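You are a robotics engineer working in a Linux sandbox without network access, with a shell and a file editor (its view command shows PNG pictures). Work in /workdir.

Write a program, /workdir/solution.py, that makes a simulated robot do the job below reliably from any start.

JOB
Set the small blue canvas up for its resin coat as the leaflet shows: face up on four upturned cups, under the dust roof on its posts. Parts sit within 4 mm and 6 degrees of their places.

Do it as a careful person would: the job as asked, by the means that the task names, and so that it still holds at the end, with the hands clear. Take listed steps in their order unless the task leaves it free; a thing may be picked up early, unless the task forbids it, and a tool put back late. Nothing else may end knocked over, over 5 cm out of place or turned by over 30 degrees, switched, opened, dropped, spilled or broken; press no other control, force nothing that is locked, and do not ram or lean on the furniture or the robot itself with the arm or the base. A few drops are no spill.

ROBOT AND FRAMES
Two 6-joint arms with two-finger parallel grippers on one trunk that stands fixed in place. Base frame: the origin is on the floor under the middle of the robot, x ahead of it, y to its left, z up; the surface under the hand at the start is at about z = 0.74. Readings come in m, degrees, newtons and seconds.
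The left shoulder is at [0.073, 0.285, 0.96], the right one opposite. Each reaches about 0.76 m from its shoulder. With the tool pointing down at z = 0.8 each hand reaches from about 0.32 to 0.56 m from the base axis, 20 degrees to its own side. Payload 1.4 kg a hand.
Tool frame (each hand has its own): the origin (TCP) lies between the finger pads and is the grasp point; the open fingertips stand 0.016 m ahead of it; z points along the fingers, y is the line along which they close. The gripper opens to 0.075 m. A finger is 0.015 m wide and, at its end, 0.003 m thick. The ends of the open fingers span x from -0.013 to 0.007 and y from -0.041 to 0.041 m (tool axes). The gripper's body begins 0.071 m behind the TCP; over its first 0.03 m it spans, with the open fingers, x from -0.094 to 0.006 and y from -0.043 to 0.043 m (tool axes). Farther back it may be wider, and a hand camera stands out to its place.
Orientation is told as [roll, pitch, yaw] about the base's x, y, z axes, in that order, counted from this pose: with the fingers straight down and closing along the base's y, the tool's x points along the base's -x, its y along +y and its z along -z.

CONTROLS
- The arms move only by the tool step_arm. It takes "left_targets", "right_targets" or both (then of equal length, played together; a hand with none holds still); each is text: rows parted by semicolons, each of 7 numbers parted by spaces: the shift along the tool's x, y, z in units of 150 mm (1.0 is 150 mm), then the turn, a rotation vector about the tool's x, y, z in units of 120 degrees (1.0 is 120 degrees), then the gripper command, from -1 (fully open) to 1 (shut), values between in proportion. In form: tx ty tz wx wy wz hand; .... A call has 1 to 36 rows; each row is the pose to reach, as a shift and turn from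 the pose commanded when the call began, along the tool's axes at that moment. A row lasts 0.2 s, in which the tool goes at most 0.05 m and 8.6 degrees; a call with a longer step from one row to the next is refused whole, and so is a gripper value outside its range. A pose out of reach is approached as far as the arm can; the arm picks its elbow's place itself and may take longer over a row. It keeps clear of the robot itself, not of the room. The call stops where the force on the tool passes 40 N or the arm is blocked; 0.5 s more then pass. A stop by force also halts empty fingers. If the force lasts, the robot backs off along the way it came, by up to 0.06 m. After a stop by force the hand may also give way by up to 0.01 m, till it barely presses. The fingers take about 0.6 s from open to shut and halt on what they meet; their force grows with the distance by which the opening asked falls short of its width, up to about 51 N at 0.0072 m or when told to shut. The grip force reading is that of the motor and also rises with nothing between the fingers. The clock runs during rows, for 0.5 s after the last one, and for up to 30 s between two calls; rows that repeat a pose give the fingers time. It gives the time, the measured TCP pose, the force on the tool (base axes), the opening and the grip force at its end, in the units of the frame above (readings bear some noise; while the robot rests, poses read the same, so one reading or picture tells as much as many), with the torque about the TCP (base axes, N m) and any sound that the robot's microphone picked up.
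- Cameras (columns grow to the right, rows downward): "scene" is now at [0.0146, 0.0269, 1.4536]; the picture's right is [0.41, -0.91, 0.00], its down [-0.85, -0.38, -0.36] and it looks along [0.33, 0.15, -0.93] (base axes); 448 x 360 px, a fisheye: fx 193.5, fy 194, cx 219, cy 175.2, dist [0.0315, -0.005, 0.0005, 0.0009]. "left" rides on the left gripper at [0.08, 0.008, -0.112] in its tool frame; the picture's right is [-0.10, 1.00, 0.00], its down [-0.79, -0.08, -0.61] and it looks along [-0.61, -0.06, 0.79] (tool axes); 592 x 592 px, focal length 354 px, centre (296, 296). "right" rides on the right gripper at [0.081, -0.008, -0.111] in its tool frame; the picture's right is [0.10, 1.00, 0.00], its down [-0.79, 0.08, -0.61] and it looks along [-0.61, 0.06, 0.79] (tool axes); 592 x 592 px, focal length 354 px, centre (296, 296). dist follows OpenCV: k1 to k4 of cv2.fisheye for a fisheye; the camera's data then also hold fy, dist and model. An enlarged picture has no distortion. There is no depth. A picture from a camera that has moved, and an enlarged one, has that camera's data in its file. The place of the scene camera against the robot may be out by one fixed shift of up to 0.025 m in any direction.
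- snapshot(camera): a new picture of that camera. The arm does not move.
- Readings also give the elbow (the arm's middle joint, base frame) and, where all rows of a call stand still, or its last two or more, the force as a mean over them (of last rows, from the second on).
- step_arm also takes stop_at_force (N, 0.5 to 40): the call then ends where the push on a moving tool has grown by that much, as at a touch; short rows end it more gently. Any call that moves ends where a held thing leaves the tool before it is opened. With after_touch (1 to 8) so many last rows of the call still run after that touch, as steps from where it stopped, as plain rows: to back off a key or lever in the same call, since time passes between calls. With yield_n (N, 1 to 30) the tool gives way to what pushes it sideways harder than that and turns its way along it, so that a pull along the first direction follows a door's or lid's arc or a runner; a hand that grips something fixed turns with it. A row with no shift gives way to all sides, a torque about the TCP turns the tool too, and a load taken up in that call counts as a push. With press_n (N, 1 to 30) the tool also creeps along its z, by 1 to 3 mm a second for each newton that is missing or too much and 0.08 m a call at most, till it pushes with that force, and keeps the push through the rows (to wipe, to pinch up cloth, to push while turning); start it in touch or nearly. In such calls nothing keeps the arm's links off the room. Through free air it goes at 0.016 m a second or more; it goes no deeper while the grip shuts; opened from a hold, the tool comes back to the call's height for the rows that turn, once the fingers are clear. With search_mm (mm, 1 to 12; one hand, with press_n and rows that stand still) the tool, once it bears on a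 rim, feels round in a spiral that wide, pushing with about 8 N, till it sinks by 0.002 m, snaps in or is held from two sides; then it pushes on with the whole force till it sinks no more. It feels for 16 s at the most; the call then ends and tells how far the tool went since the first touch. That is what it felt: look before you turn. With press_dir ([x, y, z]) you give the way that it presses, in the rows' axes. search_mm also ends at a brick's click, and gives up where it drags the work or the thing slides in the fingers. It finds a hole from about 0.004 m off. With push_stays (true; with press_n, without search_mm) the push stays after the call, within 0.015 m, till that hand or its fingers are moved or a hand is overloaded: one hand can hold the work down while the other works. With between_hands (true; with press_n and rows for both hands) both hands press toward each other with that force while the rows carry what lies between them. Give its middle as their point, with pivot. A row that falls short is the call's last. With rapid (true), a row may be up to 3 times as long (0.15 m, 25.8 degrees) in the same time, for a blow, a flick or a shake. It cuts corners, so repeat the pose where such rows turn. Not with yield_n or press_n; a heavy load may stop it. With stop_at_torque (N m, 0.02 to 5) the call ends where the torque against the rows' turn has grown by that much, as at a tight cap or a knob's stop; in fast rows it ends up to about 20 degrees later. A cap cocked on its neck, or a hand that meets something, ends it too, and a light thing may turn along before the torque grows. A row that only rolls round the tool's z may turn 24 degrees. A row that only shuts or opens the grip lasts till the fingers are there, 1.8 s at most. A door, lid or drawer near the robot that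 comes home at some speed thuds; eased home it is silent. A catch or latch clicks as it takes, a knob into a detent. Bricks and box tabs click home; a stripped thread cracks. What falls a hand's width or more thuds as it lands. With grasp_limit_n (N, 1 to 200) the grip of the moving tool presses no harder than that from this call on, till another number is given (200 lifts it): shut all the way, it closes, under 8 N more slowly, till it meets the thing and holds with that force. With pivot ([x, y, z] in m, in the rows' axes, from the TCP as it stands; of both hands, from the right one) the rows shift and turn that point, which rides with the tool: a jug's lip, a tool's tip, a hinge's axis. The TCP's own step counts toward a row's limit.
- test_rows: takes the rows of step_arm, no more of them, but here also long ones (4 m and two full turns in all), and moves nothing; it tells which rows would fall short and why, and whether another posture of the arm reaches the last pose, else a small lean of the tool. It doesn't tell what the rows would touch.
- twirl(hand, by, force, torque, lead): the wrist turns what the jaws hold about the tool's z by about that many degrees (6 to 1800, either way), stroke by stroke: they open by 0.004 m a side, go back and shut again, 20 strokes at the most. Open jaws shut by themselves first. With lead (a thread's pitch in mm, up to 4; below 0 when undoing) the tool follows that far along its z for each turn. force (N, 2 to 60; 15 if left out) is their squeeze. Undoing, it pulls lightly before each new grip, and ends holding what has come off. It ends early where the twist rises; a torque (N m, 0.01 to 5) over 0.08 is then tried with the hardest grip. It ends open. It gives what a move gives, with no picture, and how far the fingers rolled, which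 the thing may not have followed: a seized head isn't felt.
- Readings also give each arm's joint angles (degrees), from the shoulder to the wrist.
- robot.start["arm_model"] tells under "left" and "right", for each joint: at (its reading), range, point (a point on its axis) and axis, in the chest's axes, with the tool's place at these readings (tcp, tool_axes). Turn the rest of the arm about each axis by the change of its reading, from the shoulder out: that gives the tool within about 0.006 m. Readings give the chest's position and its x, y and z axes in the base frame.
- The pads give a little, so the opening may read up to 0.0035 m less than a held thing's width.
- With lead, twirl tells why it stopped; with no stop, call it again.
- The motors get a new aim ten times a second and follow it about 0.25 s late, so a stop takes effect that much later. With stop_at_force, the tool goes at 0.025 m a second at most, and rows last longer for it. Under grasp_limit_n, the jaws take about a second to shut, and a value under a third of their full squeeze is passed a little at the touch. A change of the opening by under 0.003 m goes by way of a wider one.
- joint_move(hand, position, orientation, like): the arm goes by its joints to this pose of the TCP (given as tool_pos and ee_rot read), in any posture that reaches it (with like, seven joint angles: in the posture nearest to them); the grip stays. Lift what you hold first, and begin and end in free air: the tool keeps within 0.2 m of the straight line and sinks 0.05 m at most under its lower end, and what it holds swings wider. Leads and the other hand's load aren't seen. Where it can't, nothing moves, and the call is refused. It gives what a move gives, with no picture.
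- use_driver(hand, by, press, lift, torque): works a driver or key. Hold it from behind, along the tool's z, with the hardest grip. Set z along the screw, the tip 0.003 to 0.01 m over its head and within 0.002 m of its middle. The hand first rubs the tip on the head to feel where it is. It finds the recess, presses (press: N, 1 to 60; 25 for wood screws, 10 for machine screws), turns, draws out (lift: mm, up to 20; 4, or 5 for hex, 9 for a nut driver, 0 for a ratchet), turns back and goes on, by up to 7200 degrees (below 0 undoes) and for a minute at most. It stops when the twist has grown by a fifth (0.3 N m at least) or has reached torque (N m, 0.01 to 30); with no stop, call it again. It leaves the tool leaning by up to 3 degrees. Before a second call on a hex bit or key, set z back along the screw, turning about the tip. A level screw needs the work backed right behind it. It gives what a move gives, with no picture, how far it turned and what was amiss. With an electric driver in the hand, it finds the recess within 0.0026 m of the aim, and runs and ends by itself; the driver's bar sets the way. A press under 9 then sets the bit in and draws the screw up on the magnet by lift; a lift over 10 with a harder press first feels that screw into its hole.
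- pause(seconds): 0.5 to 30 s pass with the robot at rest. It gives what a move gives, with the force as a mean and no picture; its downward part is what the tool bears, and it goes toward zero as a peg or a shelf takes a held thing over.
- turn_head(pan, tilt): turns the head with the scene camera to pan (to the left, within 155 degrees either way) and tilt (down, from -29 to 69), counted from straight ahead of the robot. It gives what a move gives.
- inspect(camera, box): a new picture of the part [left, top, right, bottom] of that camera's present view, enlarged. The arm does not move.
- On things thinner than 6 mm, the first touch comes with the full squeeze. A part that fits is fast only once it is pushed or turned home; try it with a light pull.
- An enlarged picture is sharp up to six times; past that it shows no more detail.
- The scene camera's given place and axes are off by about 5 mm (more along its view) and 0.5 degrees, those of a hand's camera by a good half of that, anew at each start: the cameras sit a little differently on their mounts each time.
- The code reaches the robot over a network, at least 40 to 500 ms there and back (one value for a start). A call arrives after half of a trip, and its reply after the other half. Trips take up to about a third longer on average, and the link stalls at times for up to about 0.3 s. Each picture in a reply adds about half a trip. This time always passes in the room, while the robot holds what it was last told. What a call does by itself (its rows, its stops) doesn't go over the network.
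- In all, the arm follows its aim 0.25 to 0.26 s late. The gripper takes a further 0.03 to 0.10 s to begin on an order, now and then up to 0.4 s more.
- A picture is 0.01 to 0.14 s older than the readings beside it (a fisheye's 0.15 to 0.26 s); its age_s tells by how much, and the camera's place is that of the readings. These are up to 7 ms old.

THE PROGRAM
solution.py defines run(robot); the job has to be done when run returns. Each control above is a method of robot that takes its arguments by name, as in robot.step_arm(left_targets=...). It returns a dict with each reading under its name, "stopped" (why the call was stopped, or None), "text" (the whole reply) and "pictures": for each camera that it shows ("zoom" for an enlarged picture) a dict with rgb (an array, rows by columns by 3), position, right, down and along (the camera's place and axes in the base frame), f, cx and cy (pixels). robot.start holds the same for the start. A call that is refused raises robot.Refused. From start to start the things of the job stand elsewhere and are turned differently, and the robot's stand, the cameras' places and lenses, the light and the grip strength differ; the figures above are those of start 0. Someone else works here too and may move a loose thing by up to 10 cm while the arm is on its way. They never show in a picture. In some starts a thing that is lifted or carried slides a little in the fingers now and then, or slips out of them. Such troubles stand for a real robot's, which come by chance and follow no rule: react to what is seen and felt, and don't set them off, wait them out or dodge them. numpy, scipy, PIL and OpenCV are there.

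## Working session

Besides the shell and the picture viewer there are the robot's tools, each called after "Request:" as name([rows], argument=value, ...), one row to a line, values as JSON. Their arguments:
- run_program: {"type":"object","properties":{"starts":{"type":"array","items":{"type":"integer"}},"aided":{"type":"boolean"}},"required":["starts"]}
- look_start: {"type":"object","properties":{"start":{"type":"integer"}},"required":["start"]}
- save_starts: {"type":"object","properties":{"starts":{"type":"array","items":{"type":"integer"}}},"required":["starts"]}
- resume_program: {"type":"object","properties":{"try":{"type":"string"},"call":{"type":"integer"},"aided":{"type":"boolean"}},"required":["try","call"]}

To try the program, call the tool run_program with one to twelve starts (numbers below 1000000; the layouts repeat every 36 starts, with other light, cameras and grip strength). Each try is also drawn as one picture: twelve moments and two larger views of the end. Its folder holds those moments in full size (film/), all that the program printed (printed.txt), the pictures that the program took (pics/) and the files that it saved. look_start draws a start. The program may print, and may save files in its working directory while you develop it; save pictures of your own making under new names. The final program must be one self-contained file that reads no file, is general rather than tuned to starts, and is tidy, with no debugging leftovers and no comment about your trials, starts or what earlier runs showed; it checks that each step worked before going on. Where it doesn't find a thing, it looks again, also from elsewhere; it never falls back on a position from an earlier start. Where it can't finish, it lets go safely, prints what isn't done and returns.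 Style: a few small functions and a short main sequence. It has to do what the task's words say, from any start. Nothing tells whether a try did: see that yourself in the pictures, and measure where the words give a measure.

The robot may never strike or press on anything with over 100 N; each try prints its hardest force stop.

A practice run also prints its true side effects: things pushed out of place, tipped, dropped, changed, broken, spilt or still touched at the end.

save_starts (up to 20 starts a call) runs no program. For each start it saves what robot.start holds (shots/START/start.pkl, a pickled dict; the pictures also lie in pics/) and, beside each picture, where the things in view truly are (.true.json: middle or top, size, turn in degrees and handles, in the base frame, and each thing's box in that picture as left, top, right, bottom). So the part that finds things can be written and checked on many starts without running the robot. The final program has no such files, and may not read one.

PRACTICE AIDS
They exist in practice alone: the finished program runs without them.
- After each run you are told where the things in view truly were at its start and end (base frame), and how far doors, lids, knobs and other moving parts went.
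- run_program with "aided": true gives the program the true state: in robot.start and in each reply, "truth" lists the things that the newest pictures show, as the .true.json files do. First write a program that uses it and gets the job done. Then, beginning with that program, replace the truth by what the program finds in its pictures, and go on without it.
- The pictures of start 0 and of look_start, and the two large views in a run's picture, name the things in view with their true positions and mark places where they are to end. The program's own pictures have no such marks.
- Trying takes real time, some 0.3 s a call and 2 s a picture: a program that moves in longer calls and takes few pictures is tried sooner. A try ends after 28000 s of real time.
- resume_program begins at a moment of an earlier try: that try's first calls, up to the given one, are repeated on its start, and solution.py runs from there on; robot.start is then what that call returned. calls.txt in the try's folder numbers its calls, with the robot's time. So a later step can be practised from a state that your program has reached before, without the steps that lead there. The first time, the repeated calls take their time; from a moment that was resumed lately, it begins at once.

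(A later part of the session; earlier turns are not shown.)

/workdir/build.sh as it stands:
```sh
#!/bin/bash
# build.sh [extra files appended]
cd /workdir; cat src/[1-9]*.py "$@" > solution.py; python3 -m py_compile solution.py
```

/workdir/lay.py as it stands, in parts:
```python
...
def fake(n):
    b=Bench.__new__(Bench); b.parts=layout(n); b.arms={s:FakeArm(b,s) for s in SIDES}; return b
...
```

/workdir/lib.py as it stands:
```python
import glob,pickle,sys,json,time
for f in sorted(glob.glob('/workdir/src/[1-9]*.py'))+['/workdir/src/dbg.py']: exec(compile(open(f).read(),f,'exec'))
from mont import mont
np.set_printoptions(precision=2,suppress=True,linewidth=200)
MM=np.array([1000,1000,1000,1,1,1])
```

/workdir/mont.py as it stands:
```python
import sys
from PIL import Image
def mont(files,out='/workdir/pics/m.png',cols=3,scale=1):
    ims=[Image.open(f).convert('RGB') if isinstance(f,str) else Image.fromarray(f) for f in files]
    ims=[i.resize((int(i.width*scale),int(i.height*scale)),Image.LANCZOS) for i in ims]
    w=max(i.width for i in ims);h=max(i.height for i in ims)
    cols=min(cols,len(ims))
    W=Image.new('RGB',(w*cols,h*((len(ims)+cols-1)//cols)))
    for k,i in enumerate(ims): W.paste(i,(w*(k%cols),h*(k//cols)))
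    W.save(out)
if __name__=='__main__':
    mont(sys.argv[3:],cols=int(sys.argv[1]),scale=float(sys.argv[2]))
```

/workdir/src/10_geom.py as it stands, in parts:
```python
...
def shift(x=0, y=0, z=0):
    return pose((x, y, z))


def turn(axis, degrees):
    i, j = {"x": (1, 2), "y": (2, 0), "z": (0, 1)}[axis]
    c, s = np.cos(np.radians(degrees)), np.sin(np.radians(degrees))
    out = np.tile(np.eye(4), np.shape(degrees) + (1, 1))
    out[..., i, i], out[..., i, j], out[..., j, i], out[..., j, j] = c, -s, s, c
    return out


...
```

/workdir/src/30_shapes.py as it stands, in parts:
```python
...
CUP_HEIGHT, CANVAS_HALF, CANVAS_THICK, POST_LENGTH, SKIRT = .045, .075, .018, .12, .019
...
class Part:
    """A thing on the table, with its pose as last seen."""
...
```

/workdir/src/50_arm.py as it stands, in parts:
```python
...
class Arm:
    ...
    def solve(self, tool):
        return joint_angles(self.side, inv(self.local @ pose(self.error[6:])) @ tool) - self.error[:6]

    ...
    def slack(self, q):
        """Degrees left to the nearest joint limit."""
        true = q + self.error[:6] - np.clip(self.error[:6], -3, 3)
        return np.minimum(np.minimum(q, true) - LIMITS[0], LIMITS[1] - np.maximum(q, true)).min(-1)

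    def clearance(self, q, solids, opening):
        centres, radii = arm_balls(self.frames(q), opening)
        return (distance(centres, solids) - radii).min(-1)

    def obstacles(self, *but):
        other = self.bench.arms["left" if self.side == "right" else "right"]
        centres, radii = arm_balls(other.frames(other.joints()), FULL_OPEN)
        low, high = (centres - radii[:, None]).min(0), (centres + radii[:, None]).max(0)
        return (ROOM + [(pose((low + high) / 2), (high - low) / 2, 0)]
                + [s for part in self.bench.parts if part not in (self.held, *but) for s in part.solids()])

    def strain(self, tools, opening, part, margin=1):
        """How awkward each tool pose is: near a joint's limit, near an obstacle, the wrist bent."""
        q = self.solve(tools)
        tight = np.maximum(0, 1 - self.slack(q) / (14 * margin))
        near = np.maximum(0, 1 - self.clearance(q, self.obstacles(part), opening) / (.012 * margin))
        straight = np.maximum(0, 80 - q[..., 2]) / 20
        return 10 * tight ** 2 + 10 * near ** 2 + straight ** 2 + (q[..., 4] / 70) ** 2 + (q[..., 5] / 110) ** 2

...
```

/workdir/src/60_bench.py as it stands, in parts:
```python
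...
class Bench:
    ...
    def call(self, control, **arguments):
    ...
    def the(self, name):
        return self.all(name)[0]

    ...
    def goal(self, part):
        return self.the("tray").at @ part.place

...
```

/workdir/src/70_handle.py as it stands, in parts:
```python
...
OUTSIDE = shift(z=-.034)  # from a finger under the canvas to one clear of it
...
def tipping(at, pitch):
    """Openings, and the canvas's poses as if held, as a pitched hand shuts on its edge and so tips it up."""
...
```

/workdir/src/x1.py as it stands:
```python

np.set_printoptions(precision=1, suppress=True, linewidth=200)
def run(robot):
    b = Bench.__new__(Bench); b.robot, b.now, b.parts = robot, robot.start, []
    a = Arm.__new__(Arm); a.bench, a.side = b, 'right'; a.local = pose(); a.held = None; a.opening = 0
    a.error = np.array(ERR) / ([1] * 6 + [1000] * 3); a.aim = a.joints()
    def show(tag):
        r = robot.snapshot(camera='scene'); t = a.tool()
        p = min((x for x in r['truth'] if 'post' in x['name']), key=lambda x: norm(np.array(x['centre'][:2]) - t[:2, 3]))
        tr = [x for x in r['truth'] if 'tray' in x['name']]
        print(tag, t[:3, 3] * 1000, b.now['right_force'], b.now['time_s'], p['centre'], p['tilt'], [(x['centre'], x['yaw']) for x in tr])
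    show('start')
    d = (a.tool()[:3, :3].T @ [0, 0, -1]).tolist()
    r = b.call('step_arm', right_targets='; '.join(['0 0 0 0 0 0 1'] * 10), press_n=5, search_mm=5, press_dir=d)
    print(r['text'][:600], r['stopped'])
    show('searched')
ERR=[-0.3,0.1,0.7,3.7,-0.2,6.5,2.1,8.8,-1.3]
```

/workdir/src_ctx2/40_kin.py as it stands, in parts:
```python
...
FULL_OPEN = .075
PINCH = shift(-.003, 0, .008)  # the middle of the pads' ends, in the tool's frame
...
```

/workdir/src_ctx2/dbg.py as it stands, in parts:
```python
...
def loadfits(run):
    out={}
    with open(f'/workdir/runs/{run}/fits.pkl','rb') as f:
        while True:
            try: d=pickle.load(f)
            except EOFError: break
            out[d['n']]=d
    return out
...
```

View /workdir/pics/m.png

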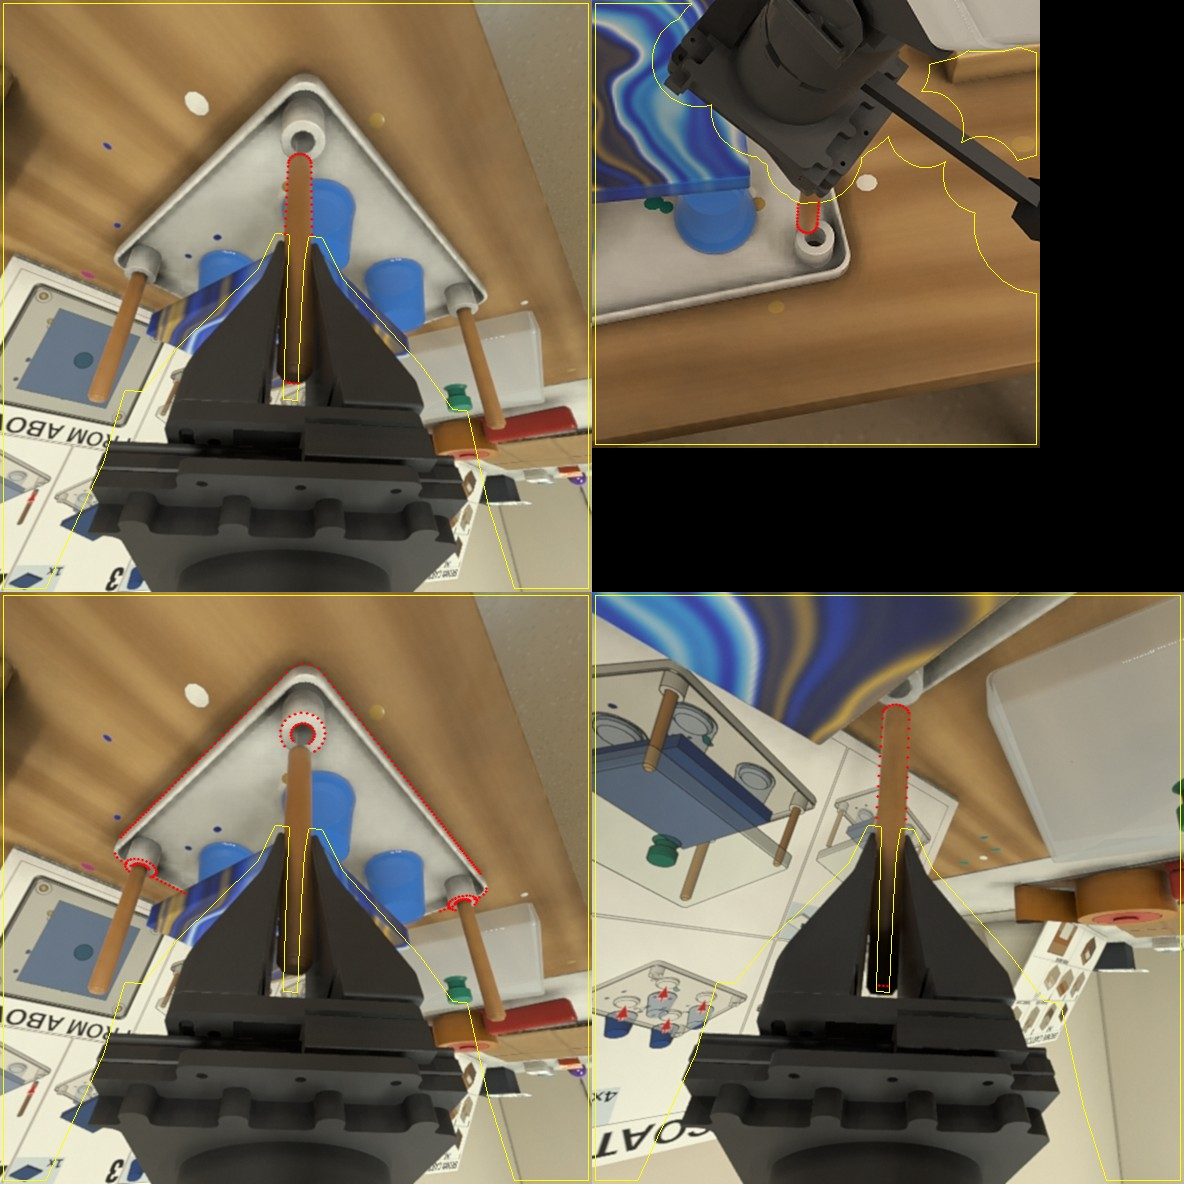

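```bash
cd /workdir; python3 - <<'E'
s=open('src/x1.py').read()
i=s.index("    show('start')"); j=s.index('ERR=[')
s=s[:i]+'''    robot.inspect(camera='right', box=[250, 85, 350, 185])
    robot.inspect(camera='right', box=[60, 220, 280, 440])
    robot.inspect(camera='scene', box=[215, 190, 255, 230])
    print(robot.snapshot(camera='right')['truth'])
'''+s[j:]
open('src/x2.py','w').write(s)
E
./build.sh src/x2.py
```

```text
(no output)
```

Request:
resume_program(try="024_start0", call=593, aided=true)

```text
start 0: the program ran to its end; ended at 1033 s after 4 calls; force stops 0; side effects: coat post is still touched; picture: runs/026_start0/film.png
truly, at the start (base frame, m): drip tray middle [0.41, 0.006, 0.753], turned -89.0 degrees; riser cup middle [0.324, -0.191, 0.762], turned 137.0 degrees; riser cup middle [0.315, -0.303, 0.762], turned -92.0 degrees; riser cup middle [0.263, -0.378, 0.762], turned -162.0 degrees; riser cup middle [0.342, -0.423, 0.762], turned -107.0 degrees; small blue canvas middle [0.471, -0.265, 0.784], turned -90.0 degrees; roof post middle [0.41, -0.383, 0.804], turned -90.0 degrees; roof post middle [0.454, -0.383, 0.804], turned -90.0 degrees; roof post middle [0.498, -0.383, 0.804], turned -90.0 degrees; roof post middle [0.542, -0.383, 0.804], turned -90.0 degrees; dust roof middle [0.394, 0.288, 0.766], turned 80.0 degrees; yellow t-shirt middle [0.443, -0.631, 0.766], its own corners (two of the hem, then the upper outer ends) [[0.461, -0.639, 0.741], [0.427, -0.581, 0.741], [0.405, -0.544, 0.745], [0.509, -0.704, 0.741]], the middle of its top edge [0.442, -0.516, 0.741], 24% lying open; post holder middle [0.476, -0.383, 0.753], turned -90.0 degrees; canvas block middle [0.471, -0.265, 0.757], turned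 -90.0 degrees; coating leaflet middle [0.657, 0.048, 0.873], turned -85.0 degrees
truly, at the end (base frame, m): drip tray middle [0.407, 0.004, 0.753], turned -88.0 degrees; riser cup middle [0.457, -0.044, 0.766], turned 143.0 degrees; riser cup middle [0.354, 0.053, 0.766], turned -54.0 degrees; riser cup middle [0.357, -0.048, 0.766], turned -70.0 degrees; small blue canvas middle [0.431, 0.0, 0.798], turned -94.0 degrees; roof post middle [0.489, 0.111, 0.804], turned -28.0 degrees; roof post middle [0.319, 0.106, 0.804], turned -22.0 degrees; roof post middle [0.495, -0.099, 0.804], turned -40.0 degrees; roof post middle [0.327, -0.102, 0.826], turned -40.0 degrees; dust roof middle [0.394, 0.288, 0.766], turned 80.0 degrees; canvas block middle [0.474, -0.265, 0.757], turned -90.0 degrees; post holder middle [0.469, -0.381, 0.753], turned -90.0 degrees; coating leaflet middle [0.657, 0.048, 0.873], turned -85.0 degrees; red tape gun middle [0.445, 0.539, 0.769], turned 10.0 degrees; brown carton right bottom flap middle [0.326, 0.78, 0.744], turned to -0.0 degrees (shut 90.0, open 0.0); brown carton back bottom flap middle [0.322, 0.815, 0.751], turned to 0.0 degrees (shut 90.0, open 0.0)
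truly, parts that move: brown carton right bottom flap turns from 90 (shut) to 0 (open) degrees: -0 at the start, -0 to -0 on the way, -0 at the end; brown carton back bottom flap turns from 90 (shut) to 0 (open) degrees: 0 at the start, 0 to 0 on the way, 0 at the end
[{'name': 'drip tray', 'centre': [0.407, 0.004, 0.753], 'size': [0.25, 0.21, 0.026], 'yaw': -88.0, 'tilt': 0, 'foot_top_z': [0.74, 0.766]}, {'name': 'riser cup', 'centre': [0.457, -0.044, 0.766], 'size': [0.051, 0.051, 0.045], 'yaw': 143.0, 'tilt': 0, 'foot_top_z': [0.744, 0.789]}, {'name': 'riser cup', 'centre': [0.354, 0.053, 0.766], 'size': [0.051, 0.051, 0.045], 'yaw': -54.0, 'tilt': 0, 'foot_top_z': [0.744, 0.789]}, {'name': 'riser cup', 'centre': [0.357, -0.048, 0.766], 'size': [0.051, 0.051, 0.045], 'yaw': -70.0, 'tilt': 0, 'foot_top_z': [0.744, 0.789]}, {'name': 'small blue canvas', 'centre': [0.431, 0.0, 0.798], 'size': [0.15, 0.15, 0.018], 'yaw': -94.0, 'tilt': 0, 'foot_top_z': [0.789, 0.807]}, {'name': 'roof post', 'centre': [0.489, 0.111, 0.804], 'size': [0.012, 0.012, 0.12], 'yaw': -28.0, 'tilt': 0, 'foot_top_z': [0.744, 0.864]}, {'name': 'roof post', 'centre': [0.319, 0.106, 0.804], 'size': [0.012, 0.012, 0.12], 'yaw': -22.0, 'tilt': 0, 'foot_top_z': [0.744, 0.864]}, {'name': 'roof post', 'centre': [0.495, -0.099, 0.804], 'size': [0.012, 0.012, 0.12], 'yaw': -40.0, 'tilt': 0, 'foot_top_z': [0.744, 0.864]}, {'name': 'roof post', 'centre': [0.327, -0.102, 0.826], 'size': [0.012, 0.012, 0.12], 'yaw': -40.0, 'tilt': 0, 'foot_top_z': [0.766, 0.886]}, {'name': 'dust roof', 'centre': [0.394, 0.288, 0.766], 'size': [0.238, 0.198, 0.052], 'yaw': 80.0, 'tilt': 0, 'foot_top_z': [0.74, 0.792]}, {'name': 'canvas block', 'centre': [0.474, -0.265, 0.757], 'size': [0.1, 0.1, 0.035], 'yaw': -90.0, 'tilt': 0,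 'foot_top_z': [0.74, 0.775]}, {'name': 'post holder', 'centre': [0.469, -0.381, 0.753], 'size': [0.044, 0.172, 0.026], 'yaw': -90.0, 'tilt': 0, 'foot_top_z': [0.74, 0.766]}, {'name': 'coating leaflet', 'centre': [0.657, 0.048, 0.873], 'size': [0.42, 0.193, 0.265], 'yaw': -85.0, 'tilt': 0, 'foot_top_z': [0.74, 1.005]}, {'name': 'red tape gun', 'centre': [0.445, 0.539, 0.769], 'size': [0.307, 0.125, 0.058], 'yaw': 10.0, 'tilt': 0, 'foot_top_z': [0.74, 0.798], 'handles': [[0.356, 0.506, 0.769]]}, {'name': 'brown carton right bottom flap', 'centre': [0.326, 0.78, 0.744], 'handles': [[0.297, 0.804, 0.744]], 'moves': 'turns', 'axis': [0.0, 1.0, -0.03], 'pivot': [0.365, 0.78, 0.744], 'now': -0.0, 'shut_open': [90.0, 0.0]}, {'name': 'brown carton back bottom flap', 'centre': [0.322, 0.815, 0.751], 'handles': [[0.293, 0.779, 0.751]], 'moves': 'turns', 'axis': [0.0, -1.0, 0.0], 'pivot': [0.361, 0.815, 0.751], 'now': 0.0, 'shut_open': [90.0, 0.0]}]
```

```bash
cd /workdir; ls runs/026_start0/pics/*.png; python3 mont.py 2 0.8 $(ls runs/026_start0/pics/*zoom*.png | head -2)
```

```text
runs/026_start0/pics/648_zoom.png
runs/026_start0/pics/649_zoom.png
runs/026_start0/pics/650_zoom.png
runs/026_start0/pics/651_right.png
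```

View /workdir/pics/m.png

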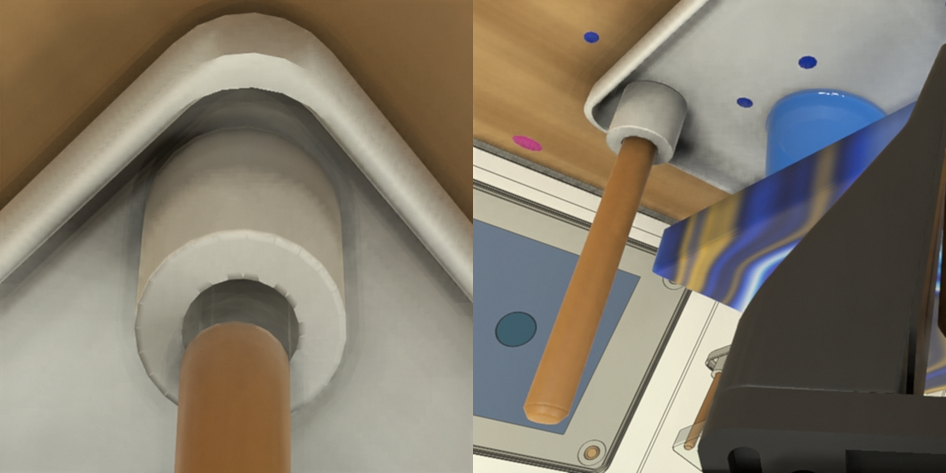

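```bash
cd /workdir; sed -n '/^\[566 /,$p' runs/024_start0/log.txt | grep "feel/register\|align/glide" | sed 's/  */ /g' | awk '/glide/{printf "%s ", $0; next}{print}' | sed 's/ w .*fit[0-9]*//; s/feel.register tray//; s/ T .*//; s/align.glide r//' | head -32 | cut -c1-150; grep -rn "noise" runs/0*/printed.txt | head -3
```

```text
[575 1008s] fit392  sh 0.89 n 207 [394. 8.1 738.8] yaw 91.3 lean 0.7 d [ 3. 0.8 -1.2]
[577 1014s]  n22 [310.1 -98.5 852.5] lag [-1.9 -0.6 -0.2] q [ 38 11 122 26 1 -1]  sh 0.85 n 194 [390.9 7.2 739.8] yaw 91.3 lean 0.2 d [-0.2 -0. -0.2]
[580 1020s]  n19 [308.9 -98.7 853. ] lag [-3.4 -0.9 0.1] q [ 38 10 123 25 2 -1]  sh 0.85 n 193 [390.9 7.5 740. ] yaw 91.5 lean 0.0 d [-0.1 0.2 0. ]
[583 1025s]  n19 [311.4 -98.5 852.1] lag [-1.8 -0.9 -0.9] q [ 38 10 123 25 2 -1]  sh 0.85 n 195 [391.1 7.1 740.2] yaw 91.3 lean 0.2 d [ 0.1 -0.1 0.2]
[610 1057s] fit413  sh 0.88 n 205 [393. 9.2 738.1] yaw 91.5 lean 0.7 d [ 2.2 2.2 -1.9]
[612 1063s]  n22 [308.1 -99.7 853.5] lag [-2.6 -0.2 0.1] q [ 38 10 123 25 2 -1]  sh 0.85 n 194 [391.2 6.5 740.3] yaw 91.3 lean 0.1 d [ 0.4 -0.5 0.3]
[615 1069s]  n19 [312. -98.1 854.5] lag [-0.5 0.2 1.4] q [ 38 10 122 25 2 -1]  sh 0.87 n 205 [391.4 6.1 740. ] yaw 91.3 lean 0.1 d [ 0.6 -0.9 -0. ]
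[618 1074s]  n19 [308.7 -99.9 852.1] lag [-3. -0.5 -0.4] q [ 38 10 124 25 2 -1]  sh 0.86 n 194 [390.3 7.7 740.5] yaw 91.6 lean 0.1 d [-0.5 0.7 0.5]
[621 1080s]  n19 [311.1 -98.9 853.6] lag [-2.1 -0.8 0.4] q [ 38 10 123 25 2 -1]  sh 0.88 n 204 [390.8 6.9 739.7] yaw 91.4 lean 0.0 d [ 0. -0.1 -0.3]
[647 1113s] fit437  sh 0.88 n 207 [393.6 8.8 738.3] yaw 91.4 lean 0.7 d [ 2.8 1.8 -1.7]
[649 1119s]  n22 [ 309. -100.8 853.4] lag [-1.9 -1.6 0.1] q [ 38 10 123 25 2 -1]  sh 0.84 n 191 [392. 5.6 740.6] yaw 91.2 lean 0.1 d [ 1.2 -1.4 0.6]
[652 1124s]  n19 [ 309.4 -100.3 852.6] lag [-3.4 -2.5 -0.2] q [ 38 10 123 26 2 -1]  sh 0.85 n 193 [390.6 6.8 739.9] yaw 91.5 lean 0.0 d [-0.2 -0.2 -0.
[655 1130s]  n19 [311.8 -97.7 852.9] lag [-1.7 -0.5 -0. ] q [ 38 11 122 25 2 -1]  sh 0.88 n 206 [390.4 7.7 740.1] yaw 91.5 lean 0.1 d [-0.4 0.7 0.1]
[658 1135s]  n19 [311.3 -98.2 854.3] lag [-1.1 -0.1 0.4] q [ 38 10 123 25 2 -1]  sh 0.87 n 205 [390.1 7.8 739.7] yaw 91.5 lean 0.1 d [-0.6 0.8 -0.3]
[684 1167s] fit461  sh 0.88 n 206 [393.7 9.2 738.2] yaw 91.4 lean 0.7 d [ 2.9 2.2 -1.8]
[686 1173s]  n22 [ 309.6 -101. 854. ] lag [-1.1 -1.4 0.6] q [ 38 10 123 25 2 0]  sh 0.86 n 197 [391.4 5.6 739.9] yaw 91.3 lean 0.0 d [ 0.6 -1.4 -0.1]
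[689 1179s]  n19 [309.6 -98.8 853.1] lag [-2.5 -0.6 0.8] q [ 38 10 123 25 2 -1]  sh 0.86 n 196 [389.6 8.2 740.9] yaw 91.6 lean 0.1 d [-1.2 1.2 0.9]
[692 1184s]  n19 [310.6 -98. 852.9] lag [-2.1 -0.5 0.5] q [ 38 10 122 26 2 -1]  sh 0.86 n 198 [391.3 6.3 739.5] yaw 91.4 lean 0.1 d [ 0.5 -0.7 -0.5]
[695 1189s]  n19 [ 310.6 -101. 852.3] lag [-1.5 -2.5 -0.6] q [ 38 10 123 25 2 0]  sh 0.84 n 192 [390.7 7.5 740.4] yaw 91.5 lean 0.1 d [-0.1 0.5 0.4]
[698 1195s]  n19 [310.9 -98.8 854. ] lag [-2.2 -1.9 1.2] q [ 38 10 123 25 2 -1]  sh 0.86 n 198 [391.3 6.2 739.7] yaw 91.4 lean 0.1 d [ 0.5 -0.8 -0.3]
```

```bash
cd /workdir; python3 - <<'E'
s=open('src/x1.py').read()
i=s.index("    show('start')"); j=s.index('ERR=[')
s=s[:i]+'''    last = None
    for k, row in enumerate(['0 0 0'] * 3 + ['0.001 0 0', '-0.001 0 0'] * 2 + ['0.01 0 0', '-0.01 0 0'] * 4):
        r = b.call('step_arm', right_targets=row + ' 0 0 0 1')
        s = robot.snapshot(camera='right'); p = s['pictures']['right']
        g = np.float32(p['rgb'][40:230, 180:440].mean(2)); last = g if last is None else last
        sh = cv2.findTransformECC(last[:110], g[:110], np.eye(2, 3, dtype=np.float32), cv2.MOTION_TRANSLATION)[1][:, 2]
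        print(row, np.array(r['right_tool_pos']) * 1000, r['right_ee_rot'], r['right_joint angles'], s.get('right_tool_pos'), np.array(p['position']) * 1000, sh.round(2).tolist())
'''+s[j:]
open('src/x2.py','w').write(s)
E
./build.sh src/x2.py
```

```text
(no output)
```

Request:
resume_program(try="024_start0", call=585)

```text
start 0: the program ran to its end; ended at 1039 s after 30 calls; force stops 0; side effects: coat post is still touched; picture: runs/027_start0/film.png
truly, at the start (base frame, m): drip tray middle [0.41, 0.006, 0.753], turned -89.0 degrees; riser cup middle [0.324, -0.191, 0.762], turned 137.0 degrees; riser cup middle [0.315, -0.303, 0.762], turned -92.0 degrees; riser cup middle [0.263, -0.378, 0.762], turned -162.0 degrees; riser cup middle [0.342, -0.423, 0.762], turned -107.0 degrees; small blue canvas middle [0.471, -0.265, 0.784], turned -90.0 degrees; roof post middle [0.41, -0.383, 0.804], turned -90.0 degrees; roof post middle [0.454, -0.383, 0.804], turned -90.0 degrees; roof post middle [0.498, -0.383, 0.804], turned -90.0 degrees; roof post middle [0.542, -0.383, 0.804], turned -90.0 degrees; dust roof middle [0.394, 0.288, 0.766], turned 80.0 degrees; yellow t-shirt middle [0.443, -0.631, 0.766], its own corners (two of the hem, then the upper outer ends) [[0.461, -0.639, 0.741], [0.427, -0.581, 0.741], [0.405, -0.544, 0.745], [0.509, -0.704, 0.741]], the middle of its top edge [0.442, -0.516, 0.741], 24% lying open; post holder middle [0.476, -0.383, 0.753], turned -90.0 degrees; canvas block middle [0.471, -0.265, 0.757], turned -90.0 degrees; coating leaflet middle [0.657, 0.048, 0.873], turned -85.0 degrees
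truly, at the end (base frame, m): drip tray middle [0.407, 0.004, 0.753], turned -88.0 degrees; riser cup middle [0.457, -0.044, 0.766], turned 143.0 degrees; riser cup middle [0.354, 0.053, 0.766], turned -54.0 degrees; riser cup middle [0.357, -0.048, 0.766], turned -70.0 degrees; small blue canvas middle [0.431, 0.0, 0.798], turned -94.0 degrees; roof post middle [0.489, 0.111, 0.804], turned -28.0 degrees; roof post middle [0.319, 0.106, 0.804], turned -22.0 degrees; roof post middle [0.495, -0.099, 0.804], turned -40.0 degrees; roof post middle [0.329, -0.1, 0.832], turned -40.0 degrees; dust roof middle [0.394, 0.288, 0.766], turned 80.0 degrees; canvas block middle [0.474, -0.265, 0.757], turned -90.0 degrees; post holder middle [0.469, -0.381, 0.753], turned -90.0 degrees; coating leaflet middle [0.657, 0.048, 0.873], turned -85.0 degrees; red tape gun middle [0.445, 0.539, 0.769], turned 10.0 degrees; brown carton right bottom flap middle [0.326, 0.78, 0.744], turned to -0.0 degrees (shut 90.0, open 0.0); brown carton back bottom flap middle [0.322, 0.815, 0.751], turned to 0.0 degrees (shut 90.0, open 0.0)
truly, parts that move: brown carton back bottom flap turns from 90 (shut) to 0 (open) degrees: 0 at the start, 0 to 0 on the way, 0 at the end; brown carton right bottom flap turns from 90 (shut) to 0 (open) degrees: -0 at the start, -0 to -0 on the way, -0 at the end
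0 0 0 [321.8 -88.5 856.9] [2.4, -21.8, 36.9] [37.8, 10.4, 0.0, 122.6, 25.1, 88.0, 0.8] None [ 236.1 -168.2  928.5] [0.0, 0.0]
0 0 0 [321.8 -88.4 856.9] [2.4, -21.8, 36.9] [37.8, 10.4, 0.0, 122.6, 25.1, 88.0, 0.8] None [ 236.1 -168.1  928.5] [0.019999999552965164, -0.10999999940395355]
0 0 0 [321.8 -88.4 856.9] [2.4, -21.8, 36.9] [37.8, 10.4, 0.0, 122.6, 25.1, 88.0, 0.8] None [ 236.1 -168.1  928.5] [0.05000000074505806, -0.20000000298023224]
0.001 0 0 [321.8 -88.4 856.9] [2.4, -21.8, 36.9] [37.8, 10.4, 0.0, 122.6, 25.1, 88.0, 0.8] None [ 236.1 -168.1  928.6] [0.07000000029802322, -0.3100000023841858]
-0.001 0 0 [321.9 -88.4 857. ] [2.4, -21.8, 36.9] [37.8, 10.4, 0.0, 122.6, 25.1, 88.0, 0.8] None [ 236.1 -168.1  928.6] [0.10000000149011612, -0.4099999964237213]
0.001 0 0 [322.1 -88.7 857. ] [2.4, -21.9, 36.8] [37.7, 10.4, 0.0, 122.6, 25.1, 88.0, 0.8] None [ 236.4 -168.5  928.6] [0.10999999940395355, -0.4399999976158142]
-0.001 0 0 [322.  -88.5 857. ] [2.4, -21.8, 36.9] [37.8, 10.4, 0.0, 122.6, 25.1, 88.0, 0.8] None [ 236.2 -168.2  928.6] [0.10999999940395355, -0.4699999988079071]
0.01 0 0 [322.  -88.7 857. ] [2.4, -21.8, 36.9] [37.8, 10.4, 0.0, 122.6, 25.1, 88.0, 0.8] None [ 236.2 -168.3  928.6] [0.10000000149011612, -0.4300000071525574]
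-0.01 0 0 [321.9 -88.5 857. ] [2.4, -21.8, 36.9] [37.8, 10.5, 0.0, 122.6, 25.1, 88.0, 0.8] None [ 236.2 -168.1  928.6] [0.12999999523162842, -0.5099999904632568]
0.01 0 0 [322.  -88.6 857.2] [2.4, -21.9, 36.9] [37.8, 10.4, 0.0, 122.6, 25.1, 88.0, 0.8] None [ 236.2 -168.3  928.7] [0.18000000715255737, -0.550000011920929]
-0.01 0 0 [322.1 -88.9 857.2] [2.4, -21.9, 36.8] [37.7, 10.4, 0.0, 122.6, 25.1, 87.9, 0.8] None [ 236.4 -168.5  928.7] [0.17000000178813934, -0.6299999952316284]
0.01 0 0 [321.5 -87.9 857.3] [2.4, -21.9, 37.0] [37.9, 10.4, 0.0, 122.6, 25.1, 88.0, 0.9] None [ 236.  -167.8  928.8] [0.1899999976158142, -0.6399999856948853]
-0.01 0 0 [321.8 -88.2 857.2] [2.4, -21.9, 36.9] [37.8, 10.4, 0.0, 122.6, 25.1, 88.0, 0.8] None [ 236.2 -168.1  928.7] [0.18000000715255737, -0.7599999904632568]
0.01 0 0 [322.  -88.4 857.4] [2.4, -21.9, 36.9] [37.8, 10.4, 0.0, 122.6, 25.1, 88.0, 0.8] None [ 236.3 -168.2  928.8] [0.18000000715255737, -0.8100000023841858]
-0.01 0 0 [322.2 -88.7 857.1] [2.4, -21.9, 36.9] [37.8, 10.4, 0.0, 122.6, 25.1, 88.0, 0.8] None [ 236.4 -168.3  928.7] [0.20999999344348907, -0.8999999761581421]
```

```bash
cd /workdir
sed -n '/== canvas/,/== post/p' runs/024_start0/log.txt | sed 's/  */ /g' | grep -v "update" | cut -c1-190
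```

```text
[146 291s] == canvas [ 455. -261.7 775. ] yaw -0.2 lean 0.0 -> [394.2 9.8 789. ] yaw 91.2 lean 0.0
[146 291s] way 0 20 slant -25
[147 301s] pick_by_edge/travel r n27 [ 366.1 -248. 835.2] lag [-1.4 -1.7 -1.3] q [ 41 32 156 -62 -60 55] w 75.1 g 0.1 F [-0.9, -1.9, 4.6]
[148 301s] fit98 pick_by_edge/refit canvas sh 0.78 n 82 [ 454.8 -261.9 775. ] yaw -0.0 lean 0.0 d [-0.2 -0.3 0. ] T [471, -265, 784] -90.0 0 E [-1.3 -0.8 0. ]
[149 305s] pick_by_edge/glide r n16 [ 367. -246.3 810.6] lag [-0.5 0. -0.9] q [ 41 41 154 -70 -61 56] w 75.1 g 0.1 F [1.3, -0.8, -1.3]
[150 309s] pick_by_edge/glide r n17 [ 395.5 -261. 800.5] lag [-1.3 -0.2 -1.4] q [ 34 47 151 -79 -56 64] w 75.1 g 0.1 F [1.1, 1.1, 1.8]
[151 314s] pick_by_edge/glide r n24 [ 395.6 -261.3 824.7] lag [ 1.1 -0.5 -1.2] q [ 34 39 153 -73 -56 64] w 15.3 g 13.8 F [1.1, 1.2, -2.8]
[152 316s] take/grip r n8 [ 395.5 -261. 824.7] lag [ 1. -0.2 -1.2] q [ 34 39 153 -73 -56 63] w 14.9 g 18.3 F [1.1, -0.1, -2.5]
[153 319s] take/glide r n13 [ 389.2 -262.8 849.5] lag [-5.2 -2. -6.4] q [ 35 29 155 -63 -55 63] w 14.9 g 19.0 F [-2.4, -1.7, 1.2]
[153 319s] lay 1 30
[154 324s] align/travel r n16 [345.2 6.5 901.5] lag [-0.8 -3.1 -2.6] q [ 68 48 77 60 -62 -3] w 14.9 g 18.4 F [-0.2, -5.0, -0.9]
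[155 324s] fit99 feel/register tray sh 0.87 n 165 [394.5 10.3 744.5] yaw 91.5 lean 0.5 d [0.3 0.5 4.5] T [409, 6, 753] -89.0 0 E [0.2 0.5 4.5]
[156 324s] fit100 align/feel tray sh 0.74 n 107 [393.9 9.6 740. ] yaw 91.2 lean 0.0 d [-0.2 -0.2 0. ] T [409, 6, 753] -89.0 0 E [-0.2 -0.2 0. ]
[156 324s] fit101 align/feel canvas sh 0.71 n 116 [403.7 6.8 853. ] yaw -0.1 lean 31.0 d [0.9 0.4 0. ] T [425, 4, 859] -90.0 31 E [-1.8 -1.1 1.7]
[157 330s] align/glide r n21 [342.3 6.1 871.4] lag [-2.8 -1.8 -7.6] q [ 68 49 81 54 -62 -2] w 14.9 g 18.4 F [0.2, 1.7, -1.1]
[158 330s] fit102 feel/register tray sh 0.94 n 103 [396.5 8.5 739. ] yaw 90.7 lean 0.3 d [ 2.4 -1.3 -1. ] T [409, 6, 753] -89.0 0 E [ 2.4 -1.4 -1. ]
[159 330s] fit103 align/feel tray sh 0.89 n 137 [394.2 9.8 740. ] yaw 91.2 lean 0.0 d [ 0. -0.1 0. ] T [409, 6, 753] -89.0 0 E [ 0. -0.1 0. ]
[159 330s] fit104 align/feel canvas sh 0.53 n 86 [397.8 8. 827.6] yaw 1.3 lean 31.4 d [ 0.4 -1.7 0. ] T [421, 5, 832] -89.0 31 E [-3.7 -0.7 3.3]
[159 330s] miss [-5.6 -2. 0. ] h 4.1 lead [0. 0. 0.]
[160 335s] align/glide r n19 [343. 9.1 877.1] lag [-3.4 -1.1 -6.5] q [ 68 49 80 55 -62 -2] w 14.9 g 18.1 F [0.6, -1.4, -0.8]
[161 335s] fit105 feel/register tray sh 0.88 n 98 [393.6 10.1 741.3] yaw 91.2 lean 0.2 d [-0.6 0.2 1.3] T [409, 6, 753] -89.0 0 E [-0.5 0.2 1.3]
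[162 335s] fit106 align/feel tray sh 0.87 n 132 [394. 9.7 740. ] yaw 91.2 lean 0.0 d [-0.2 -0.2 0. ] T [409, 6, 753] -89.0 0 E [-0.2 -0.2 0. ]
[162 335s] fit107 align/feel canvas sh 0.57 n 94 [401.2 10. 831. ] yaw 1.0 lean 31.2 d [ 0.1 0.5 -0. ] T [424, 7, 837] -89.0 31 E [-3.3 -0.7 1.7]
[162 335s] miss [-2.2 0. 0. ] h 7.5 lead [1.7 0.6 4.7]
[163 340s] lay/glide r n14 [343.7 9. 868.3] lag [-2.6 -0.7 -7.8] q [ 68 50 80 53 -62 -2] w 14.9 g 18.6 F [0.6, 0.3, -2.1]
[164 340s] fit108 lay/refit canvas sh 0.56 n 92 [401.6 9.8 823.6] yaw 1.1 lean 31.2 d [ 0.1 -0.1 0. ] T [424, 7, 829] -89.0 31 E [-2.8 -1. 2.3]
[165 345s] lay/glide r n24 [341.6 11.9 815.6] lag [0.1 2.3 8.2] q [ 69 57 82 45 -63 -3] w 74.7 g 0.1 F [-1.1, 1.8, 0.6]
[166 345s] fit109 lay/refit canvas sh 0.34 n 50 [405.6 8.3 789. ] yaw -5.2 lean 0.0 d [11.4 -1.5 0. ] T [436, 7, 798] -86.0 0 E [-14.6 -2.5 0. ]
[167 349s] lay/glide r n15 [313.8 23.1 822.4] lag [-0.5 0.2 -0.4] q [ 73 58 76 56 -62 -11] w 74.7 g 0.0 F [-0.5, 3.6, 0.0]
[168 356s] park/travel r n30 [ 115.1 -518.2 1002.1] lag [-0.8 0.5 0. ] q [-75 -2 100 74 -1 1] w 74.7 g 0.1 F [-0.2, 3.4, -3.3]
[175 356s] fit113 find/refit canvas sh 0.56 n 134 [353.9 -35.5 775. ] yaw 1.1 lean 0.0 d [-0.3 0.5 0. ] T [436, 7, 798] -86.0 0 E [-66.5 -46.4 -14. ]
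[176 356s] fit114 find/refit canvas sh 0.55 n 133 [352.6 51.4 775. ] yaw 1.1 lean 0.0 d [ 0.1 -0.4 0. ] T [436, 7, 798] -86.0 0 E [-67.7 40.5 -14. ]
[176 356s] == post [ 393.3 -379.6 744. ] yaw -0.0 lean 0.0 -> [477.3 116.6 744. ] yaw 91.1 lean 0.0
```

```bash
cd /workdir; cat > b4.py <<'E'
from lay import *
F=loadfits('024_start0'); d=F[98]
b=fake(0); b.parts=[Part(n,at) for n,at,_ in d['parts']]
a=b.arms['right']; cv=b.the('canvas'); cv.place=shift(z=.049)
for err in (np.zeros(9),np.array([-0.3,0.1,0.7,3.7,-0.2,6.5,.0021,.0088,-.0013])):
  a.error=err
  for slant in (-25,):
   for flip in (-90,):
    g=shift(.012 - CANVAS_HALF, 0, CANVAS_THICK / 2) @ turn("z", slant) @ turn("y", 90)@turn('z',flip)@inv(PINCH)
    for side in (270,0):
     for pitch in range(6,32,4):
        under,shut=tipping(b.goal(cv)@turn('z',side),pitch)[1][[0,-1]]@g
        T=np.array([under@OUTSIDE,under,shut]); q=a.solve(T)
        print(side,pitch,a.strain(T,FULL_OPEN,cv,.5).round(1),a.slack(q).round(0),(a.clearance(q,a.obstacles(cv),FULL_OPEN)*1000).round(0),q[1].round(0))
E
python3 b4.py
```

```text
270 6 [444.9  57.1  74. ] [-28.  -9. -10.] [-20.   3.  -0.] [ 72.  79.  57.  93. -82. -46.]
270 10 [223.5  11.    9.2] [-11.   1.   1.] [-17.   4.   5.] [ 72.  72.  66.  75. -79. -29.]
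270 14 [188.5   4.3   3.2] [0. 4. 4.] [-19.   4.   7.] [ 71.  68.  71.  65. -76. -19.]
270 18 [116.7   1.8   1.2] [8. 7. 7.] [-14.   5.  13.] [ 71.  65.  74.  59. -73. -11.]
270 22 [55.8  1.4  1. ] [12. 11. 11.] [-8.  5. 21.] [ 70.  63.  75.  56. -69.  -6.]
270 26 [14.7  1.1  0.9] [15. 14. 14.] [-1.  5. 30.] [ 69.  62.  76.  55. -66.  -2.]
270 30 [1.  0.9 0.9] [18. 17. 17.] [ 7.  6. 38.] [ 68.  61.  76.  54. -63.   2.]
0 6 [385.  296.2 327.2] [-36. -30. -31.] [10. -0. -4.] [  26.   63.  148. -114.   40.   97.]
0 10 [249.1 187.6 171.1] [-28. -23. -22.] [9. 1. 7.] [  26.   58.  150. -107.   39.  102.]
0 14 [139.3 102.4  72.6] [-19. -15. -12.] [11.  3. 11.] [ 27.  54. 151. -99.  37. 106.]
0 18 [60.6 43.2 13.9] [-10.  -7.  -1.] [13.  5. 16.] [ 28.  50. 152. -91.  35. 110.]
0 22 [15.7 10.3  9. ] [-1.  0.  1.] [16.  7. 23.] [ 29.  46. 152. -84.  33. 113.]
0 26 [28.5 18.7 18.1] [-5. -2. -2.] [22.  7. 31.] [ 31.  42. 152. -76.  30. 116.]
0 30 [42.8 30.8 28.4] [-7. -5. -5.] [25.  7. 39.] [ 32.  39. 151. -69.  27. 119.]
270 6 [349.5  24.   38.1] [-21.  -3.  -4.] [-20.   3.  -0.] [ 72.  76.  62.  86. -82. -52.]
270 10 [186.2  10.4   8.6] [-6.  1.  1.] [-17.   4.   5.] [ 72.  69.  70.  69. -79. -35.]
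270 14 [179.1   4.    2.9] [6. 4. 4.] [-19.   4.   7.] [ 71.  65.  75.  59. -76. -25.]
270 18 [116.5   1.7   1.1] [9. 7. 7.] [-14.   5.  13.] [ 71.  63.  77.  53. -73. -18.]
270 22 [55.7  1.4  1. ] [12. 11. 11.] [-8.  5. 21.] [ 70.  61.  79.  50. -69. -12.]
270 26 [14.6  1.1  0.9] [15. 14. 14.] [-1.  5. 30.] [ 69.  60.  79.  49. -66.  -8.]
270 30 [0.9 0.9 0.8] [19. 18. 18.] [ 7.  6. 38.] [ 69.  59.  79.  48. -62.  -5.]
0 6 [472.9 375.5 407.9] [-41. -35. -36.] [10. -0. -4.] [  24.   63.  149. -119.   42.   91.]
0 10 [316.8 249.5 230.6] [-32. -27. -27.] [9. 1. 7.] [  25.   58.  151. -111.   41.   96.]
0 14 [188.1 147.7 110.3] [-23. -20. -16.] [10.  3. 11.] [  26.   54.  152. -104.   39.  100.]
0 18 [92.1 72.9 30.8] [-14. -12.  -5.] [13.  5. 16.] [ 27.  49. 152. -96.  37. 104.]
0 22 [30.9 25.7  4.3] [-5. -4.  3.] [16.  7. 23.] [ 28.  45. 152. -88.  34. 107.]
0 26 [19.9 11.3 10.8] [-3. -0.  0.] [22.  7. 31.] [ 29.  41. 152. -80.  32. 111.]
0 30 [32.  21.  18.9] [-5. -3. -2.] [25.  7. 39.] [ 31.  38. 152. -73.  29. 113.]
```

```bash
cd /workdir; python3 lay.py | cut -c1-150; python3 mont.py 3 0.7 runs/024_start0/fit098.jpg runs/024_start0/fit108.jpg runs/024_start0/fit109.jpg
```

```text
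0 tray(41,1|-89) canv(47,-26|-90) hold(48,-38|90) roof(39,29|80) leaf(66,5|-85) cup(32,-19)(32,-30)(26,-38)(34,-42)
1 tray(52,-25|91) canv(58,-45|-96) hold(51,-59|90) roof(46,4|-173) leaf cup(36,-57)(35,-17)(43,-47)
2 tray(43,3|-3) canv(52,-20|-93) hold(50,-34|90) roof(42,32|167) leaf(68,11|-90) cup(31,-14)(31,-26)(34,-33)(38,-18)
3 tray(50,-3|-82) canv(57,-26|-88) hold(55,-37|90) roof(47,28|-172) leaf cup(32,-14)(34,-24)(40,-38)(42,-22)
4 tray(41,5|-93) canv(43,-19|-94) hold(41,-32|90) roof(38,32|-13) leaf(64,8|-87) cup(24,-16)(28,-26)(27,-34)(65,-33)
5 tray(48,-5|-96) canv(56,-31|-92) hold(55,-44|90) roof(44,22|-178) leaf cup(33,-26)(31,-38)(42,-37)(41,-27)
6 tray(51,-2|90) canv(56,-24|-90) hold(54,-37|90) roof(48,30|-82) leaf cup(34,-38)(36,-27)(34,-15)
7 tray(43,9|-91) canv(49,-16|-76) hold(51,-32|90) roof(42,35|-175) leaf(70,7|-89) cup(28,-15)(32,-38)(27,-26)(35,-25)
8 tray(47,-12|88) canv(54,-35|-86) hold(58,-49|90) roof(45,19|-170) leaf cup(72,-32)(36,-29)(33,-40)(40,-41)
9 tray(42,6|-88) canv(49,-20|-88) hold(51,-33|90) roof(44,33|-90) leaf(66,13|-92) cup(28,-12)(35,-24)(32,-33)(35,-16)
10 tray(48,-3|-84) canv(58,-27|-92) hold(53,-38|90) roof(48,26|166) leaf cup(32,-15)(37,-32)(32,-41)(45,-26)
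11 tray(47,-4|78) canv(56,-24|-90) hold(55,-37|90) roof(44,26|-103) leaf cup(34,-25)(43,-25)(39,-36)(68,-25)
12 tray(41,-4|-93) canv(46,-30|-90) hold(43,-44|90) roof(39,23|6) leaf(64,0|-89) cup(24,-13)(24,-26)(26,-42)(33,-29)
13 tray(40,6|-90) canv(52,-20|-90) hold(48,-34|90) roof(44,33|-90) leaf(70,10|-90) cup(28,-12)(36,-24)(29,-34)(39,-16)
14 tray(48,-5|-89) canv(54,-28|-85) hold roof(48,23|-94) leaf cup(32,-20)(40,-26)(36,-37)(67,-34)
15 tray(45,6|-89) canv(52,-22|-88) hold(48,-34|90) roof(44,33|-89) leaf(68,12|-89) cup(29,-12)(35,-23)(31,-33)(38,-12)
16 tray(49,-29|-92) canv(53,-54|-101) hold(50,-68|90) roof(46,-1|168) leaf cup(33,-20)(36,-48)(36,-64)(33,-32)
17 tray(37,6|-95) canv(48,-20|-89) hold(46,-33|90) roof(38,33|-89) leaf(61,20|-87) cup(27,-37)(24,-22)(26,-30)(35,-14)
18 tray(40,6|91) canv(50,-20|-89) hold(51,-33|90) roof(42,33|-91) leaf cup(31,-13)(35,-33)(24,-33)(35,-25)
19 tray(49,-10|-90) canv(58,-37|-90) hold(55,-49|90) roof(51,17|-80) leaf cup(34,-30)(45,-29)(37,-54)(33,-14)
20 tray(45,-4|-98) canv(52,-31|-100) hold(48,-43|90) roof(41,25|170) leaf(69,0|-90) cup(35,-24)(32,-33)(34,-43)(28,-14)
21 tray(36,3|-87) canv(52,-21|-81) hold(43,-34|90) roof(34,31|87) leaf(60,12|-92) cup(31,-27)(23,-21)(23,-38)(36,-18)
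22 tray(50,-10|-88) canv(51,-35|-85) hold roof(47,17|-86) leaf cup(32,-13)(33,-22)(37,-47)(37,-36)
23 tray(48,-1|-95) canv(56,-24|-90) hold roof(45,27|-93) leaf cup(35,-27)(32,-12)(39,-36)(43,-21)
```

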